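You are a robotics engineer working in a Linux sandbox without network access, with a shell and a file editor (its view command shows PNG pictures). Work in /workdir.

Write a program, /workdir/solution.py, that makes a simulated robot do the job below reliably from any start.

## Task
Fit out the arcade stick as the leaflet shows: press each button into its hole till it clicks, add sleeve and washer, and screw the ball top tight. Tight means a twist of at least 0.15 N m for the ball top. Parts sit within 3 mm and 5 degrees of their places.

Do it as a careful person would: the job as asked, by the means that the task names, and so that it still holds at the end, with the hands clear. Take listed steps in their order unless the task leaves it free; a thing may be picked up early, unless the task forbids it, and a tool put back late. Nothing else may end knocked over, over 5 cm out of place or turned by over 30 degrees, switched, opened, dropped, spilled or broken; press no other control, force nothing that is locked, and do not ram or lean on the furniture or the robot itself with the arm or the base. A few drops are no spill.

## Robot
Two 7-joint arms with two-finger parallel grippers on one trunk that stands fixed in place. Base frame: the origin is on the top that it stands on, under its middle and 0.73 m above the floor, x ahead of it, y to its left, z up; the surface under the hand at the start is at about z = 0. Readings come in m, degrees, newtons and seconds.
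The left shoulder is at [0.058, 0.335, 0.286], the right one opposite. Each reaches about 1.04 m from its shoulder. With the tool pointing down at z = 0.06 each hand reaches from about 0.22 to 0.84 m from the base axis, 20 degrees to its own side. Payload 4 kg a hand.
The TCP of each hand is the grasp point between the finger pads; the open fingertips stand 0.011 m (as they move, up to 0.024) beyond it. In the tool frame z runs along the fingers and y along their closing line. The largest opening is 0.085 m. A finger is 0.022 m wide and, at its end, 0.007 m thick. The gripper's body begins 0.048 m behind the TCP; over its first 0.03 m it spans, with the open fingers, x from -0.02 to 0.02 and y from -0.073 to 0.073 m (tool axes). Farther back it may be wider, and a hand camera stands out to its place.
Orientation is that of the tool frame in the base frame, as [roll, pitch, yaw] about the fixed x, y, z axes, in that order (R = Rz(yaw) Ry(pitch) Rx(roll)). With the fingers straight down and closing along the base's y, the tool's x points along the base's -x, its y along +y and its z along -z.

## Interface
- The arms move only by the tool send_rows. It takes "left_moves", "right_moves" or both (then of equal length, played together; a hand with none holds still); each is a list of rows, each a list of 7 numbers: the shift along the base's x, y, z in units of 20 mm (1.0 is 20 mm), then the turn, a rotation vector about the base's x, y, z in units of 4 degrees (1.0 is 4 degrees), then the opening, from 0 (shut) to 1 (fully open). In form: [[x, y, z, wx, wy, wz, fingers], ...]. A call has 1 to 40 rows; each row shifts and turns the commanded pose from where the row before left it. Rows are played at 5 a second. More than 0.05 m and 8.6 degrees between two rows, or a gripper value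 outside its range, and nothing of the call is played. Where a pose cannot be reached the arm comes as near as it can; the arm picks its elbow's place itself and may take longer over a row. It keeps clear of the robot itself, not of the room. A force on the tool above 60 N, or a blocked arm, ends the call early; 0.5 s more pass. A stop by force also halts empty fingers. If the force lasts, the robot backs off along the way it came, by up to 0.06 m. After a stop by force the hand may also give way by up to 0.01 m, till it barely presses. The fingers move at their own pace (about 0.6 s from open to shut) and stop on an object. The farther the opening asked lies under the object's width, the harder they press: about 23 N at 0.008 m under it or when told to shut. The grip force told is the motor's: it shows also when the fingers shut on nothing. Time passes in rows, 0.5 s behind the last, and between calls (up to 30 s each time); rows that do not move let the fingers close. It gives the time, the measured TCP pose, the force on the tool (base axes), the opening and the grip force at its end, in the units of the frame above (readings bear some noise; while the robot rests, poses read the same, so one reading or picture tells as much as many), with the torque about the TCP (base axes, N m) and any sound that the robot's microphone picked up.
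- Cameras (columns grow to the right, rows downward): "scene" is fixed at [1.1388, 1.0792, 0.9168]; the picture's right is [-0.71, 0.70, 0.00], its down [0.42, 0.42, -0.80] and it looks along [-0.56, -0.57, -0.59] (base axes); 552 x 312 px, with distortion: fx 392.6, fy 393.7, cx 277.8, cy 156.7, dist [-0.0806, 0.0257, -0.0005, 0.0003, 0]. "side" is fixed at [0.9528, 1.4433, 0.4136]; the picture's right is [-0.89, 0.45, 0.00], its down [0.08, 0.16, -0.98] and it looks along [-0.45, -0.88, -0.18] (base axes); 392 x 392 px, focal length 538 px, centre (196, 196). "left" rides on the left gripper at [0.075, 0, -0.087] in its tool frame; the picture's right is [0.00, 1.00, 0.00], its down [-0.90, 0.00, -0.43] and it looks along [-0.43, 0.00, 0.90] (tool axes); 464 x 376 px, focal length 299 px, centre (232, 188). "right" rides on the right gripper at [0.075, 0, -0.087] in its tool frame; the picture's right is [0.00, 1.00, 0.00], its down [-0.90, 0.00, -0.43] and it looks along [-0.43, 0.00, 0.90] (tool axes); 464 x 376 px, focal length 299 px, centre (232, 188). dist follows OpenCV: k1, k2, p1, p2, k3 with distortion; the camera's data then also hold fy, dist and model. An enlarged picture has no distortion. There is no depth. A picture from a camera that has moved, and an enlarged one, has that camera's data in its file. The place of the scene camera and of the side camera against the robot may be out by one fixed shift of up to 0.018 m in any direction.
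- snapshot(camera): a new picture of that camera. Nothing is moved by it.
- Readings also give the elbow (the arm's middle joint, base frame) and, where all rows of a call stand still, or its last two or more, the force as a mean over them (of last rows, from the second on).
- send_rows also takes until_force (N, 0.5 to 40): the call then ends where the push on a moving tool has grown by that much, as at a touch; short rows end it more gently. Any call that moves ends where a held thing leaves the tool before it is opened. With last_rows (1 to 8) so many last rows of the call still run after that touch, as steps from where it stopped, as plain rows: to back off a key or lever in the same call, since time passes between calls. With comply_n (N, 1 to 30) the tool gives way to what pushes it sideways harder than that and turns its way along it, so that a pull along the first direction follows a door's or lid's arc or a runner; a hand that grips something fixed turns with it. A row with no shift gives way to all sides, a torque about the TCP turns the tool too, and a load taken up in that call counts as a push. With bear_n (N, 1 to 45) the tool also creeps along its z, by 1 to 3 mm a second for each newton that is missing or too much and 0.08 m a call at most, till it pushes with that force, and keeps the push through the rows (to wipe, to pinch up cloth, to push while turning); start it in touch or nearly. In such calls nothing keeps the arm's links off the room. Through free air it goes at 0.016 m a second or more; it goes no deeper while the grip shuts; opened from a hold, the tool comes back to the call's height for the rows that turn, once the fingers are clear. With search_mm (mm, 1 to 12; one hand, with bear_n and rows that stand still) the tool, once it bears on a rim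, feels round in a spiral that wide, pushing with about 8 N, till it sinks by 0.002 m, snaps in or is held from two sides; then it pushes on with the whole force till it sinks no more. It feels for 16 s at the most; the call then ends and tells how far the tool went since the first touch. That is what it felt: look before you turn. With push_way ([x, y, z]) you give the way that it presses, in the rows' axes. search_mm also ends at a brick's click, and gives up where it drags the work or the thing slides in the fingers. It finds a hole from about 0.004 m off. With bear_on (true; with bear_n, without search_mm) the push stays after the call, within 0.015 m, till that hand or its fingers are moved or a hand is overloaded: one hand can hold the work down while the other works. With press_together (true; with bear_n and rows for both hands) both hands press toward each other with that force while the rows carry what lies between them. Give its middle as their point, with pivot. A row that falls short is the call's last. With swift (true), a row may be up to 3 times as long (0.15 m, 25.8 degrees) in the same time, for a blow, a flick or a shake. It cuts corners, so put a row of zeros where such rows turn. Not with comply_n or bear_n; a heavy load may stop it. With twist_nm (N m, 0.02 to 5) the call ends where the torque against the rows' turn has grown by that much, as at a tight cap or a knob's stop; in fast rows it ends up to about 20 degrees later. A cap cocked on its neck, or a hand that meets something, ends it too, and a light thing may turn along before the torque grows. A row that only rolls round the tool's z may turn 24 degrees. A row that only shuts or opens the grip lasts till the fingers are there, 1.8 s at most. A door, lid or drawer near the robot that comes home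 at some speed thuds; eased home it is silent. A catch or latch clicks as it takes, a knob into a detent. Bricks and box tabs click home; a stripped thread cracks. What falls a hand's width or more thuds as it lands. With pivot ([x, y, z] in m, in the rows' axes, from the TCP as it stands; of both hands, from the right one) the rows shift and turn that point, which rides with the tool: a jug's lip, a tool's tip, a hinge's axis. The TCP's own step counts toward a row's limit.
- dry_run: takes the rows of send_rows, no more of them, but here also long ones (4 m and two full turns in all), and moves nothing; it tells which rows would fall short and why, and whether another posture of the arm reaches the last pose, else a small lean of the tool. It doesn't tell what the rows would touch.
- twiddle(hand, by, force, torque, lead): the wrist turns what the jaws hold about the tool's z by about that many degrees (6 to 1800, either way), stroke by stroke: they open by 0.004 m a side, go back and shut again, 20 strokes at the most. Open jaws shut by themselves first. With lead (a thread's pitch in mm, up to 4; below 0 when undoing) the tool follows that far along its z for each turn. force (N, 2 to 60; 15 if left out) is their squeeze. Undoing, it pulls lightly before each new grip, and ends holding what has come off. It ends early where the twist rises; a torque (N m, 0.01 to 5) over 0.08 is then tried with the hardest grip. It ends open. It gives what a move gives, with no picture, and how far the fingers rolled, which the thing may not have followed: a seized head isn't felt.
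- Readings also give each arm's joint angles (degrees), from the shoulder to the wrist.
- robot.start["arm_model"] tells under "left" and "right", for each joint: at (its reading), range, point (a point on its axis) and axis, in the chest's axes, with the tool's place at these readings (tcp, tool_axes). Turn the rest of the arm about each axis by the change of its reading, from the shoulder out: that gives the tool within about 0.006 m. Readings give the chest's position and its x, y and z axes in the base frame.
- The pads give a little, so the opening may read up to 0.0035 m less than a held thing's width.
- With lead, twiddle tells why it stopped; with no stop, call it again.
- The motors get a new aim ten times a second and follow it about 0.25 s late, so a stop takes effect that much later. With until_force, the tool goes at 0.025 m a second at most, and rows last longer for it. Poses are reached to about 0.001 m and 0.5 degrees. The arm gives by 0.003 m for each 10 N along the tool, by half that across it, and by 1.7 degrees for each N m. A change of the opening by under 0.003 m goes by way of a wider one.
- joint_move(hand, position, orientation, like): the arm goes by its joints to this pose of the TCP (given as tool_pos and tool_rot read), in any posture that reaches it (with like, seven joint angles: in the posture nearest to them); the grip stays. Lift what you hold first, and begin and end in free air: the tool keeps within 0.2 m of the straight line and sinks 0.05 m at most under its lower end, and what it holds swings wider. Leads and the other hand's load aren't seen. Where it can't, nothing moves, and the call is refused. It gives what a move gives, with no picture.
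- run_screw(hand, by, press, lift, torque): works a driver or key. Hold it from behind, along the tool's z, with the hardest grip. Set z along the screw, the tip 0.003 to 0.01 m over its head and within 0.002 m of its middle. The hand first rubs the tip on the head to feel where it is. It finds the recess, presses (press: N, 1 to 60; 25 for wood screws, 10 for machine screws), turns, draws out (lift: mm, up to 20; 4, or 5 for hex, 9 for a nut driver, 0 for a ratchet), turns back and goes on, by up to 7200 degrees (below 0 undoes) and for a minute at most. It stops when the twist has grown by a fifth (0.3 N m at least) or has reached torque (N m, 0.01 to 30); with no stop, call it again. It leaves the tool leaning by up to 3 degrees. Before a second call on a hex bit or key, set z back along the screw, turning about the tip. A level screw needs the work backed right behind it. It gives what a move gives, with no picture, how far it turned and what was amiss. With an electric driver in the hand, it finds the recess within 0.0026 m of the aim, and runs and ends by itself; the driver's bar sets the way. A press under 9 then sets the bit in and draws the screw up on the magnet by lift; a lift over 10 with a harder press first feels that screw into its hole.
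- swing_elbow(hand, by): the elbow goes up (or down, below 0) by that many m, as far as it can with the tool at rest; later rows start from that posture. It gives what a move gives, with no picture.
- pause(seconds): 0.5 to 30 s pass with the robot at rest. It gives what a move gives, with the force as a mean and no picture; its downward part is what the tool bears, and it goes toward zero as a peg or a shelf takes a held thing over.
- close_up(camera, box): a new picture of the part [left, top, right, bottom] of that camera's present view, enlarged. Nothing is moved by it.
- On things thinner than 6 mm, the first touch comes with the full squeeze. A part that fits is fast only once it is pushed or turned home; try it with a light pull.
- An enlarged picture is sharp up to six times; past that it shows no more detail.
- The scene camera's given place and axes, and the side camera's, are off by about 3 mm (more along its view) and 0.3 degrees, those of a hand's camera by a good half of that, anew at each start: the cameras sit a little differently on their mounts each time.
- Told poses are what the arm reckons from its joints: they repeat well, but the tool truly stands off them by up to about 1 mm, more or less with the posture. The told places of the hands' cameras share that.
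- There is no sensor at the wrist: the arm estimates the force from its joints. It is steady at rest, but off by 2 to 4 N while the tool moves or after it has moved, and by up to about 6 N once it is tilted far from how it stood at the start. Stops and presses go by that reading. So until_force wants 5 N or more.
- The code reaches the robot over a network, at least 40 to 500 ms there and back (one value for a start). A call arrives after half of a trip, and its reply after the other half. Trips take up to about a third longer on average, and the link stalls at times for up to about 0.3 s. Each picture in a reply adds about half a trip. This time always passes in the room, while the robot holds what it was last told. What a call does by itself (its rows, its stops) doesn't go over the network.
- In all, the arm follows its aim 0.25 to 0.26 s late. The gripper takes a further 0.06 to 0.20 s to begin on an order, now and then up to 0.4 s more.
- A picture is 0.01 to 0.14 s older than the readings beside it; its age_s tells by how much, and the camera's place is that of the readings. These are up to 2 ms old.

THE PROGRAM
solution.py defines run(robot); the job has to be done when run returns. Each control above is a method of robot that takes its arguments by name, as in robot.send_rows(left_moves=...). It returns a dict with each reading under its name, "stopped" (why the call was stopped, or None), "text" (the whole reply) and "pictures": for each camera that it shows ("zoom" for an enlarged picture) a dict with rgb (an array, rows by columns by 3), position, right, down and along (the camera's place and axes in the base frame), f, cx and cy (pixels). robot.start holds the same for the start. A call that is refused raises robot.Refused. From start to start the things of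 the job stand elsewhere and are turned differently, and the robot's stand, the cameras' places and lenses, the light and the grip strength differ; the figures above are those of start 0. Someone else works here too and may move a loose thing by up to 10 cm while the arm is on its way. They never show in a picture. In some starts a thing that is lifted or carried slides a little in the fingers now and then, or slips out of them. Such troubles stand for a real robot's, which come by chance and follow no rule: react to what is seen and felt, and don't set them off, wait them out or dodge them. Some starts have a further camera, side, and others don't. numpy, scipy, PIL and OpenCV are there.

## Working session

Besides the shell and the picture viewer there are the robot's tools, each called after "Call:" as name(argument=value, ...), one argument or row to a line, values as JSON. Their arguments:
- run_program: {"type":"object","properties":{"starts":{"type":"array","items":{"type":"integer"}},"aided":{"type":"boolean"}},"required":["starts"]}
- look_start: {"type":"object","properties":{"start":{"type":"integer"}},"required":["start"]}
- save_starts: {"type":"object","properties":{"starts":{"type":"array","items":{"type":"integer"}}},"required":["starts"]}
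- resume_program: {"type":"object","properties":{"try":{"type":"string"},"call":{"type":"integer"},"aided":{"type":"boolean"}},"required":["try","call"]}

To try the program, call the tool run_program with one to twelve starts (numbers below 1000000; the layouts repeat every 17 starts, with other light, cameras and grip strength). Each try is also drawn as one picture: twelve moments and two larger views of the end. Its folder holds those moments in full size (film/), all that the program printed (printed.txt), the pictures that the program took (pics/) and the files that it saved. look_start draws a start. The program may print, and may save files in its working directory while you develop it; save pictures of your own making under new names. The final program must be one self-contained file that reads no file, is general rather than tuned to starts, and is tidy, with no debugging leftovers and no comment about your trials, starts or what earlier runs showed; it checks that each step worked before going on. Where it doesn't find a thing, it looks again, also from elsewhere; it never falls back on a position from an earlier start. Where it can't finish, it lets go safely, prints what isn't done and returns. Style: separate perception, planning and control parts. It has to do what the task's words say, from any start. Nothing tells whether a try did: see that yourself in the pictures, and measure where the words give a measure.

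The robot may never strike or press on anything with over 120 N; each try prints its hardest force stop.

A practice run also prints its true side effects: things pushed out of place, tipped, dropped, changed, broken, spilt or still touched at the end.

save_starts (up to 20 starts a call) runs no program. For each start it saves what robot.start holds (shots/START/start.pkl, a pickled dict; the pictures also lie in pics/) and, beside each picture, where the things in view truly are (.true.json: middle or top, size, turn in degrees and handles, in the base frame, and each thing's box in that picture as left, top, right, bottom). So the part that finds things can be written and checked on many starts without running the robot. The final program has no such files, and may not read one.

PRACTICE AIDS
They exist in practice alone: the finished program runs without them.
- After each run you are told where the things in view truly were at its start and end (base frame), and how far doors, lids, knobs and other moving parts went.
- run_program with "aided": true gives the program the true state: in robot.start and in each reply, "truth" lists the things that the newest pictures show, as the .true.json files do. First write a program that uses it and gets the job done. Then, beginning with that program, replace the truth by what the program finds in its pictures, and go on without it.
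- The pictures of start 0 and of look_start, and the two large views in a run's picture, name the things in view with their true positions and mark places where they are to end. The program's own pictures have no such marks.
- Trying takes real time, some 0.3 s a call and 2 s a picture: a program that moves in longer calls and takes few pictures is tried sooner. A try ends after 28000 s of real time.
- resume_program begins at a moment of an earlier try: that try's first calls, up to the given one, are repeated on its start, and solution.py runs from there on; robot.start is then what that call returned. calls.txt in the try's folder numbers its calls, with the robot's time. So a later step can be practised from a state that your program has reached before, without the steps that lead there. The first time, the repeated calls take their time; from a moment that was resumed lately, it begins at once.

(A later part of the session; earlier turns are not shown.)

```bash
cd /workdir && cat src/50_lookout.py; cat dev/exp2.py; sed -n 1,60p dev/kin.py
```

```text
# ======================================================================================
# The job
# ======================================================================================

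# Where the camera is aimed in a search, in the leaflet's frame: before the leaflet first, then all round.
NEAR_AIMS = ((-0.15, -0.16), (0.1, -0.14), (0.33, -0.14), (0.33, -0.36), (0.1, -0.36), (-0.15, -0.38))
FAR_AIMS = ((-0.4, -0.4), (-0.42, -0.12), (0.38, 0.04), (0.56, -0.14), (0.56, -0.4), (0.33, -0.58), (0.05, -0.58))


class Lookout:
    """Moves the cameras about and keeps the world up to date with what they show."""

    def __init__(self, robot, rig):
        self.robot, self.rig, self.world = robot, rig, rig.world
        self.case_is_fresh = False
        self.vain_searches = 0      # in a row

    def look_at(self, target, distances, slant=0, earlier=(), side=None, switch=True):
        """Aims the working arm's camera at a point; tells whether it could."""
        rig = self.rig

        def plan(arm, obstacles):
            spheres = np.concatenate([arm.spheres, hand_spheres(FULL_GAP)])
            return plan_views(obstacles, arm.q, target, distances, spheres, slant, earlier, side)

        reaches = rig.choose(plan, [target], switch and rig.working.held is None)
        if not reaches:
            return False
        try:
            rig.reach(rig.working, reaches)
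        except Slipped:
            raise
        except Setback:
            return False
        return True

    def tour(self, first=()):
        """Aims the camera at one place after another, and yields at each with empty fingers out of its way."""
        offset = self.rig.rng.uniform(-0.05, 0.05, 2) * (self.vain_searches > 0)
        near, far = ([self.world.leaflet.to_world([*(aim + offset), 0.02]) for aim in aims]
                     for aims in (NEAR_AIMS, FAR_AIMS))
        for targets, distances, slant in ((first, (0.34, 0.4, 0.46), 0), (near + far, (0.38, 0.44, 0.32), 0),
                                          (list(first) + near, (0.3, 0.36, 0.42), 35)):
            for target in targets:
                if self.look_at(target, distances, slant):
                    arm = self.rig.working
                    if arm.held is None and arm.gap < FULL_GAP - 0.005:
                        arm.set_gap(FULL_GAP)
                    yield arm

    def locate_leaflet(self):
        rig, pictures = self.rig, self.robot.start["pictures"]
        views = [View(pictures["scene"])]
        views += [View(pictures[arm.name], tool=arm.pose, gap=arm.gap) for arm in (rig.working, rig.idle)]
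        self.world.leaflet = find_leaflet(views)
        shoulder = rig.working.chain.shoulder
        for azimuth in (-20, -60, 20):
            if self.world.leaflet is None:
                p = shoulder * [1, 1, 0] + 0.3 * direction(azimuth, 90) + 0.34 * UP
                rig.travel(rig.working, [r.hover for r in rank_reaches(
                    rig.obstacles(rig.working), rig.working.q, p[None], tool_axes([azimuth], [25]), np.zeros(3),
                    rig.working.spheres)])
                views[0] = View(self.robot.snapshot(camera="scene")["pictures"]["scene"])
                views.append(rig.working.snapshot())
                self.world.leaflet = find_leaflet(views)
        if self.world.leaflet is None:
            raise Setback("the leaflet was not found")

    def measure_leaflet(self):
        """Betters the leaflet's frame by a look from close by, since the scene camera's place is not well known."""
        world = self.world
        if self.look_at(world.leaflet.to_world(0.25 * LEAFLET_TOP), (0.42, 0.48, 0.36), 25):
            world.leaflet = refine_leaflet(self.rig.working.snapshot(), world.leaflet)

    def locate_case(self):
        world = self.world
        for arm in self.tour([world.case.p] if world.case else []):
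            case = find_case(arm.snapshot(), arm.mount)
            if case is not None:
                world.case = case
                world.table += list(case.to_world(np.c_[CASE_HALF * [[1, 1], [1, -1], [-1, 1], [-1, -1]],
                                                        np.zeros(4)])[:, :2])
                return
        raise Setback("the case was not found")

    def calibrate(self):
        """Measures how the working arm's camera sits on its mount, from three looks at the printed rings."""
        arm, world, views = self.rig.working, self.world, []
        for slant in (10, 30, 30):
            if self.look_at(world.case.p, (0.26, 0.32, 0.4), slant, views, switch=False):
                views.append(arm.snapshot())
        if len(views) < 2:
            return False
        case, mount, share = fit_case(views, world.case, np.zeros(6), CALIBRATING, world.parts,
                                      (7, 5, 4, 3, 2, 1, 0.6, 0.6))
        if share > 0.45:
            world.case, arm.mount = case, mount
        return share > 0.45

    def track_case(self):
        """Measures the case anew; tells whether that went without finding it moved and without moving the hand.

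        Where the rings don't show from here it looks from above, and relies on that look the next time.
        """
        arm, world, before = self.rig.working, self.world, self.world.case
        view = arm.snapshot()
        case, _, share = fit_case([view], before, arm.mount, TRACKING, world.parts + ([arm.load] if arm.held else []))
        if share < 0.5:
            case = find_case(view, arm.mount)
        if case is None and self.case_is_fresh:
            return True
        if case is None:
            self.locate_case()
            self.case_is_fresh = True
            return False
        world.case = case
        return length(case.to_world(RINGS * [1, 1, 0]) - before.to_world(RINGS * [1, 1, 0])).max() < 0.006

    def is_known(self, view, spot):
        pixel = view.project(spot)
        return any(part_distance(view.on_plane(pixel, part.middle), part) < 0.006 for part in self.world.parts)

    def is_doubted(self, view, spot):
        """Whether it has twice come to nothing to go for what shows at a spot."""
        pixel = view.project(spot)
        return sum(length(view.on_plane(pixel, point) - point) < 0.02 for point in self.world.doubts) > 1

    def is_backdrop(self, view, spot):
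        """Whether what shows at a spot is print on the leaflet or lies by the wall."""
        leaflet = self.world.leaflet
        hit = view.on_plane(view.project(spot), leaflet.p, leaflet.R @ np.cross([1, 0, 0], LEAFLET_TOP))
        u, _, height = leaflet.to_local(hit)
        return (view.depth(hit) > 0 and abs(u) < LEAFLET_HALF_WIDTH + 0.005 and 0.001 < height < LEAFLET_TOP[2]
                or leaflet.to_local(spot)[1] > 0.2)

    def add_part(self, part):
        """Takes a part into the world, unless its place is taken; one that all but stands on end does so."""
        world = self.world
        normal = world.case.R[:, 2] if world.over_case(part.centre) else UP
        if not 4 < angle_between(part.axis, normal) < 176:
            part = part.turned_to(normal * np.sign(part.axis[2]))
        if part.shape is WASHER:
            part = replace(part, centre=part.centre + max(world.floor_under(part) - part.centre[2] + 0.001, 0) * UP)
        if any(part_distance(part.middle, other) < 0.002 for other in world.parts):
            return None
        world.loose.append(part)
        world.table.append(part.centre[:2])
        return part

    def scan(self, near=None, fallen=False):
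        """Takes a picture, and a close-up of each blob that may be a missing part or lies near a point.

        Only parts that may have fallen are looked for on the case.
        """
        arm, world = self.rig.working, self.world
        view = arm.snapshot()
        if near is None:
            cloth, bare, level = map_table(view)
            world.cloth.add(cloth & (world.leaflet.to_local(TABLE)[..., 1] < 0.1), bare)
            world.level += list(TABLE[::5, ::5][level[::5, ::5], :2])
        for kind, spots in dict(spot_parts(view, 0.02), washer=spot_washers(view, world)).items():
            tries = 4 if kind in HUES else 3 if near is None else 1
            for spot in spots:
                if near is None:
                    wanted = world.missing(kind) > 0 and not self.is_doubted(view, spot)
                else:
                    wanted = length((spot - near)[:2]) < 0.075
                top = view.on_plane(view.project(spot), world.case.p + 0.01 * UP)
                floor = MAT_THICKNESS / 2
                if world.over_case(top, 0.004):
                    spot, floor, wanted = top, top[2] - 0.01, wanted and fallen
                if wanted and tries and not self.is_backdrop(view, spot) and not self.is_known(view, spot):
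                    tries -= 1
                    part = identify_part(arm.close_up(spot, 0.04), kind, spot, floor, fallen=fallen)
                    if part is not None and max(floor - 0.032, -0.009) < part.lowest < floor + 0.06:
                        self.add_part(part)

    def search(self, kinds, first=(), fallen=False):
        """Looks round till no part of these kinds is missing."""
        for _ in self.tour(first):
            self.scan(fallen=fallen)
            if all(self.world.missing(kind) <= 0 for kind in kinds):
                self.vain_searches = 0
                return
        self.vain_searches += 1

    def confirm(self, part):
        """A fresh close look at a loose part. Gives the part as it lies now, or forgets it and gives None."""
        view = self.rig.working.close_up(part.middle, 0.036)
        if self.world.over_case(part.centre):
            view.hidden_below = self.world.floor_under(part) - 0.002
        seen = identify_part(view, part.kind, part.middle, self.world.floor_under(part), part)
        self.world.loose.remove(part)
        if seen is None:
            return None
        if seen.shape is BALL:
            seen = Part(seen.kind, seen.centre, part.axis, seen.score)
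        elif seen.shape is SLEEVE and 45 < seen.tilt < 135 and seen.axis @ part.axis < 0:
            seen = seen.flipped()
        seen = self.add_part(seen)
        return seen if seen and seen.kind == part.kind else None

    def inspect_ball(self, ball):
        """Looks for the ball's hole from all sides; if none shows, it is taken to lie as was thought."""
        views = []
        while len(views) < 4 and self.look_at(ball.centre, (0.24, 0.3, 0.36), 52, views):
            views.append(self.rig.working.close_up(ball.centre, 0.034))
            seen = match_part(views[-1], [ball], 0.012)
            axis = find_hole(views[-1], seen) if seen else None
            if axis is not None:
                return self.world.replace(ball, Part(ball.kind, seen.centre, axis, seen.score))
        return ball

    def inspect_sleeve(self, sleeve):
        """Looks at both ends of a lying sleeve to tell which of them is its chamfered top."""
        ways, votes = [sleeve, sleeve.flipped()], np.zeros(2)
        for side in (sleeve.axis, -sleeve.axis):
            if self.look_at(sleeve.middle, (0.2, 0.26, 0.32), 52, side=side):
                view = self.rig.working.close_up(sleeve.middle, 0.034)
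                seen = [match_part(view, [way], 0.01) for way in ways]
                votes += [part.evidence() if part else 0 for part in seen]
                ways = [new or old for new, old in zip(seen, ways)]
        return self.world.replace(sleeve, ways[votes.argmax()])

    def check_grip(self):
        """Measures anew how the held part sits in the fingers; tells whether it was seen."""
        arm = self.rig.working
        seen = match_held(arm.close_up(arm.load.middle, 0.03), arm.held)
        if seen is None or abs(seen.centre[1]) > 0.003 or abs(seen.axis[1]) > 0.2:
            return False
        arm.held = Part(seen.kind, seen.centre, arm.held.axis) if seen.shape is BALL else seen
        return True

    def check_place(self, step):
        """The part of a step as it sits at its place, or None if it is not seen there.

        A picture tells little about distance, so the part may be shifted a bit along the line of sight toward its axis.
        """
        world, home = self.world, self.world.home(step)
        view = self.rig.working.close_up(home.centre + 0.004 * UP, 0.036)
        view.hidden_below = world.home(step, 0.0).centre[2] - 0.0003
        heights = np.linspace(step[2], FITTINGS[home.shape].entry, 6)
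        guesses = [world.home(step, h) for h in heights] + [home.flipped()] * (home.shape is SLEEVE)
        seen = match_part(view, guesses, 0.004, 0.38)
        if seen is None:
            return None
        seen = seen.flipped() if seen.tilt > 90 else seen
        sight = unit(seen.centre - view.eye)
        across, off = (sight @ home.frame.R)[:2], home.frame.to_local(seen.centre)[:2]
        shift = np.clip(-(across @ off) / (across @ across + 0.03), -0.004, 0.004)
        return Part(seen.kind, seen.centre + shift * sight, seen.axis, seen.score)


# dev experiment: flat washer variants; parts by the cloth
REAL_CAP=14*60
def _washer(robot):
    job=Job(robot); w=job.world; t=true_world(robot.start['truth'])
    w.case,w.leaflet,w.loose=t.case,t.leaflet,t.loose
    for p in w.loose: w.table.append(p.centre[:2])
    rig,look=job.rig,job.lookout; step=STEPS[10]
    rig.park(rig.idle,[w.leaflet.to_world([u,v,0]) for u,v in NEAR_AIMS])
    look.calibrate()
    part,grasp,_=job.approach(w.loose_ones('washer')[0],step); job.pick(part,grasp); arm=job.arm; arm.held=None
    g=np.array([w.leaflet.to_world([u,v,0]) for u in np.arange(-0.3,0.31,0.02) for v in np.arange(-0.27,-0.07,0.02)])
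    room=rig.obstacles(arm).things(g+0.02*UP); room=np.minimum(room,length((g-part.centre)[:,:2])-0.02)
    mat=g[np.argmax(np.minimum(room,0.07)-0.1*abs(length((g-arm.chain.shoulder)[:,:2])-0.42))]+0.007*UP
    def go(goal,step=0.012,extra=[]):
        arm._send(arm._rows(arm.aim,goal,step)+extra+arm._still(1)); arm.aim=goal
        if arm.reading['stopped']: arm.aim=arm.pose; return False
        return True
    def washer():
        tr=[x for x in true_parts(SPY.truth) if x[0]=='washer']; return tr and tr[0]
    seed=int(abs(robot.start['right_tool_pos'][0])*1e4)
    name,spot,n=('panel',w.case.to_world([0.05,-0.068,0.001]),w.case.R[:,2]) if PANEL(robot) else ('mat',mat,UP)
    print('case normal',w.case.R[:,2])
    gs=plan_flat_grasps(rig.obstacles(arm),arm.q,Part('washer',spot,n),job.noise); rig.reach(arm,[x.reach for x in gs]); R0=arm.aim.R
    # name, shift along the normal after the touch, last opening, options, lean
    variants=[('hover',0.0012,0.033,{},0),('light',0.0,0.033,{},0),('firm',-0.004,0.031,{},0),('bear',0.0,0.032,dict(bear_n=10),0),('hard',-0.009,0.029,{},0),('lean',-0.002,0.032,{},20)]
    holding=True; k=seed
    while True:
        k+=1; vname,lift,ask,opt,lean=variants[k%len(variants)]
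        if holding:
            h=Pose(spot+0.05*n,R0); go(arm.corrected(h)); arm.feel(arm.aim.shifted(-0.036*n),5.0,step=0.002); arm.set_gap(0.045); go(h)
        arm.close_up(spot,0.05); tr=washer()
        if not tr: print('gone'); return
        if abs((tr[1]-spot)@n)>0.003 or 5<tr[3]<175 or length(tr[1]-spot)>0.04: print('odd',tr); return
        spot=tr[1]-n*((tr[1]-spot)@n)
        R=turn(n*np.radians((k*17)%45-22))@R0@turn([0,np.radians(lean),0])
        low=-np.sign(R[:,0]@n)*0.008*(lean!=0)
        h=arm.corrected(Pose(spot-R@[low,0,0.0225]+0.027*n,R)); arm.opening=0.044/FULL_GAP
        go(h.shifted(-0.021*n),0.008); touched=arm.feel(h.shifted(-0.034*n),5.0,step=0.001); z0=arm.pose.p.copy()
        if lift: go(arm.aim.shifted(lift*n))
        f0=arm.reading['left_ft_force']
        gaps=np.arange(0.0405,ask-1e-5,-0.0007)
        arm.opening=float(gaps[-1]/FULL_GAP)
        arm._send([[0.0]*6+[float(x/FULL_GAP)] for x in gaps]+arm._still(2),**opt)
        if opt: arm.aim=arm.pose
        r=arm.reading; a=(arm.gap,r['left_gripper_force'],r['left_ft_force'],((arm.pose.p-z0)*1000).round(1))
        t0=arm.reading['t']; o=arm.opening
        ok=arm.gap>0.0352 and go(h.shifted(-0.008*n),0.003,[[0.5,0,0,0,0,0,o]]*4+[[-0.5,0,0,0,0,0,o]]*4+[[0,0.5,0,0,0,0,o]]*4+[[0,-0.5,0,0,0,0,o]]*4)
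        r=arm.reading; b=(r['left_finger_gap'],r['left_gripper_force'])
        holding=bool(ok and arm.gap>0.0352 and r['left_gripper_force']>1.0)
        if holding:
            arm.reading=SPY.pause(seconds=15); arm.close_up(arm.pose.to_world([0,0,0.022]),0.03); t2=washer()
            b=b+('later',arm.gap,arm.reading['left_gripper_force'],t2 and (arm.pose.to_local(t2[1])*1000).round(1),t2 and t2[3])
            still=arm.gap>0.0352 and arm.reading['left_gripper_force']>1.0
        print('RES',name,vname,'OK' if holding else 'FAIL','yaw',round((np.degrees(np.arctan2(R[1,1],R[0,1]))-tr[2])%45),'pre',f0[2],'closed',a,'then',b,'' if touched else 'NO TOUCH')
        holding=holding and still
        if not holding:
            arm.opening=0.045/FULL_GAP; arm._send(arm._still(2)+arm._rows(arm.aim,h,0.008)+arm._still(1)); arm.aim=h
def _cloth(robot,kind):
    global STEPS
    job=Job(robot)
    first=[s for s in STEPS if s[0]==kind][0]; STEPS=(first,)+tuple(s for s in STEPS if s is not first)
    job.next_part=lambda step:max(job.world.loose_ones(kind),key=lambda p:min(p.tilt,180-p.tilt)+50*np.exp(-float(job.world.cloth.distance(p.middle[None])[0])/0.05))
    job.prepare(); print('parts',len(job.world.loose),'calls',SPY.n); print('step',job.take_step(first))
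def PANEL(robot):
    c=[t for t in robot.start['truth'] if t['name']=='arcade stick case'][0]
    return c['tilt']>0
def run(robot):
    global SPY
    SPY=Spy(robot)
    tp=true_parts(robot.start['truth'])
    try:
        if any(k=='start' and t>45 for k,c,y,t in tp) and any(k=='green' and t>3 for k,c,y,t in tp): _cloth(SPY,'start')
        elif any(k=='blue' and 70<t<82 for k,c,y,t in tp): _cloth(SPY,'blue')
        else: _washer(SPY)
    except Setback as e: print('setback',e)
    except OutOfTime: print('out of time')
    finally: SPY.dump(); _b.print('calls',SPY.n,'t',SPY.last['t'])
"""Kinematic run of the whole job with perfect perception."""
import sys,time,traceback; sys.path.insert(0,'/workdir/dev')
from fake import *
np.set_printoptions(precision=3,suppress=True,linewidth=200)
S=load_solution()
AZ={(0,'green'):123,(1,'red'):180,(1,'sleeve'):0,(5,'white'):137,(5,'blue'):135,(10,'red'):-4,(14,'start'):-132}
class Kin:
    class Refused(Exception): pass
    def __init__(s,n,seed):
        s.start=start_of(n); s.w=S.true_world(s.start['truth']); s.r=dict(s.start); s.held=None; s.n=0; s.log=[]; rng=np.random.default_rng(seed)
        for i,p in enumerate(s.w.loose):
            if p.tilt>5:
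                a=S.direction(AZ.get((n,p.kind),rng.uniform(0,360)) if not seed else rng.uniform(0,360),p.tilt); s.w.loose[i]=S.Part(p.kind,p.middle-a*(p.shape.top+p.shape.bottom)/2,a)
        if seed:
            for i,p in enumerate(s.w.loose):
                if rng.random()<0.3:
                    a=S.direction(rng.uniform(0,360),rng.choice([p.shape.rests[-1],180 if p.kind!='washer' else 0],p=[.8,.2])); q=S.Part(p.kind,p.middle-a*(p.shape.top+p.shape.bottom)/2,a)
                    s.w.loose[i]=S.Part(p.kind,q.centre+[0,0,0.006-q.lowest],a)
        s.parts=list(s.w.loose); s.chains={h:S.Arm(s,h).chain for h in('left','right')}
    def pose(s,h): return S.Pose(np.array(s.r[h+'_tool_pos']),S.Rotation.from_euler('xyz',s.r[h+'_tool_rot'],degrees=True).as_matrix())
    def put(s,h,P,q):
        s.r=dict(s.r); s.r[h+'_tool_pos']=P.p; s.r[h+'_tool_rot']=S.Rotation.from_matrix(P.R).as_euler('xyz',degrees=True); s.r[h+'_joint angles']=np.degrees(q); s.r['text']=''; s.r['stopped']=None
    def joint_move(s,hand,position,orientation,like):
        s.n+=1; s.r['t']+=1+np.abs(np.array(like)-s.r[hand+'_joint angles']).max()/20
        s.put(hand,S.Pose(np.array(position),S.Rotation.from_euler('xyz',orientation,degrees=True).as_matrix()),np.radians(like)); return s.r
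    def send_rows(s,until_force=None,**kw):
        h='left' if 'left_moves' in kw else 'right'; rows=np.array(kw[h+'_moves']); s.n+=1; s.r['t']+=0.5+0.2*len(rows); assert len(rows)<=40
        for row in rows:
            assert S.length(row[:3])*0.02<0.05 and S.length(row[3:6])*4<8.6
            P=s.pose(h); P=S.Pose(P.p+row[:3]*0.02,S.turn(np.radians(row[3:6]*4))@P.R)
            q,ok=s.chains[h].track(np.radians(s.r[h+'_joint angles'])[None],P.p[None],P.R[None])
            if not ok[0] or s.chains[h].slack(q)[0]<0:
                s.r=dict(s.r,text='out of reach',stopped=None); s.log.append('OUT OF REACH'); return s.r
            s.put(h,P,q[0]); g=s.r[h+'_finger_gap']
            if until_force:
                hit=None; low=S.lowest_point(P.p[None],P.R[None],S.hand_spheres(g))[0]
                if s.held:
                    L=s.held.out_of_frame(P)
                    if L.lowest<0.0061 or (L.kind=='ball' and s.w.over_case(L.centre) and L.centre[2]<0.1055): hit=''
                elif low<s.floor(P)+0.0001: hit=''
                elif g<0.002 and low<0.0665: hit='\nheard: snap'
                if hit is not None: s.r.update(stopped='touch',text="row's line"+hit); return s.r
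        want=rows[-1,6]*S.FULL_GAP; P=s.pose(h)
        if s.held and want>0.005:
            L=s.held.out_of_frame(P); s.held=None; s.parts.append(L); s.log.append('in' if s.w.over_case(L.centre) else 'down%d'%L.tilt)
        if not s.held and want<0.001:
            for p in s.parts:
                l=P.to_local(p.centre)
                if (abs(l[0])<0.011 and abs(l[1])<0.005 and 0<l[2]<0.026 or S.length(P.to_local(p.middle)-[0,0,0.015])<0.012) and not s.w.over_case(p.centre):
                    s.held=p.in_frame(P); s.parts.remove(p); s.log.append('%s:%s%d/%d'%(h[0],p.kind,p.tilt,S.angle_between(s.held.axis,-S.UP))); break
        s.r[h+'_finger_gap']=s.held.span if s.held and want<0.005 else want; s.r[h+'_gripper_force']=25*bool(s.held)
        return s.r
    def floor(s,P): return s.w.floor_under(min(s.parts,key=lambda p:S.length(p.centre-P.p))) if s.parts and not s.w.over_case(P.p) else 0
    def twiddle(s,hand,**k):
        s.held=None; s.r=dict(s.r,text='fingers rolled: 10 rose to the torque'); s.r[hand+'_finger_gap']=0.045; return s.r
    def pic(s,c):
        P=s.pose(c); A=S.CAMERA_AXES@P.R.T
        return dict(s.start['pictures'][c],position=P.to_world(S.CAMERA_PLACE),right=A[0],down=A[1],along=A[2])
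    def snapshot(s,camera): return dict(text='',pictures={camera:s.pic(camera)})
    def close_up(s,camera,box): return dict(text='',pictures={'zoom':s.pic(camera)})
```

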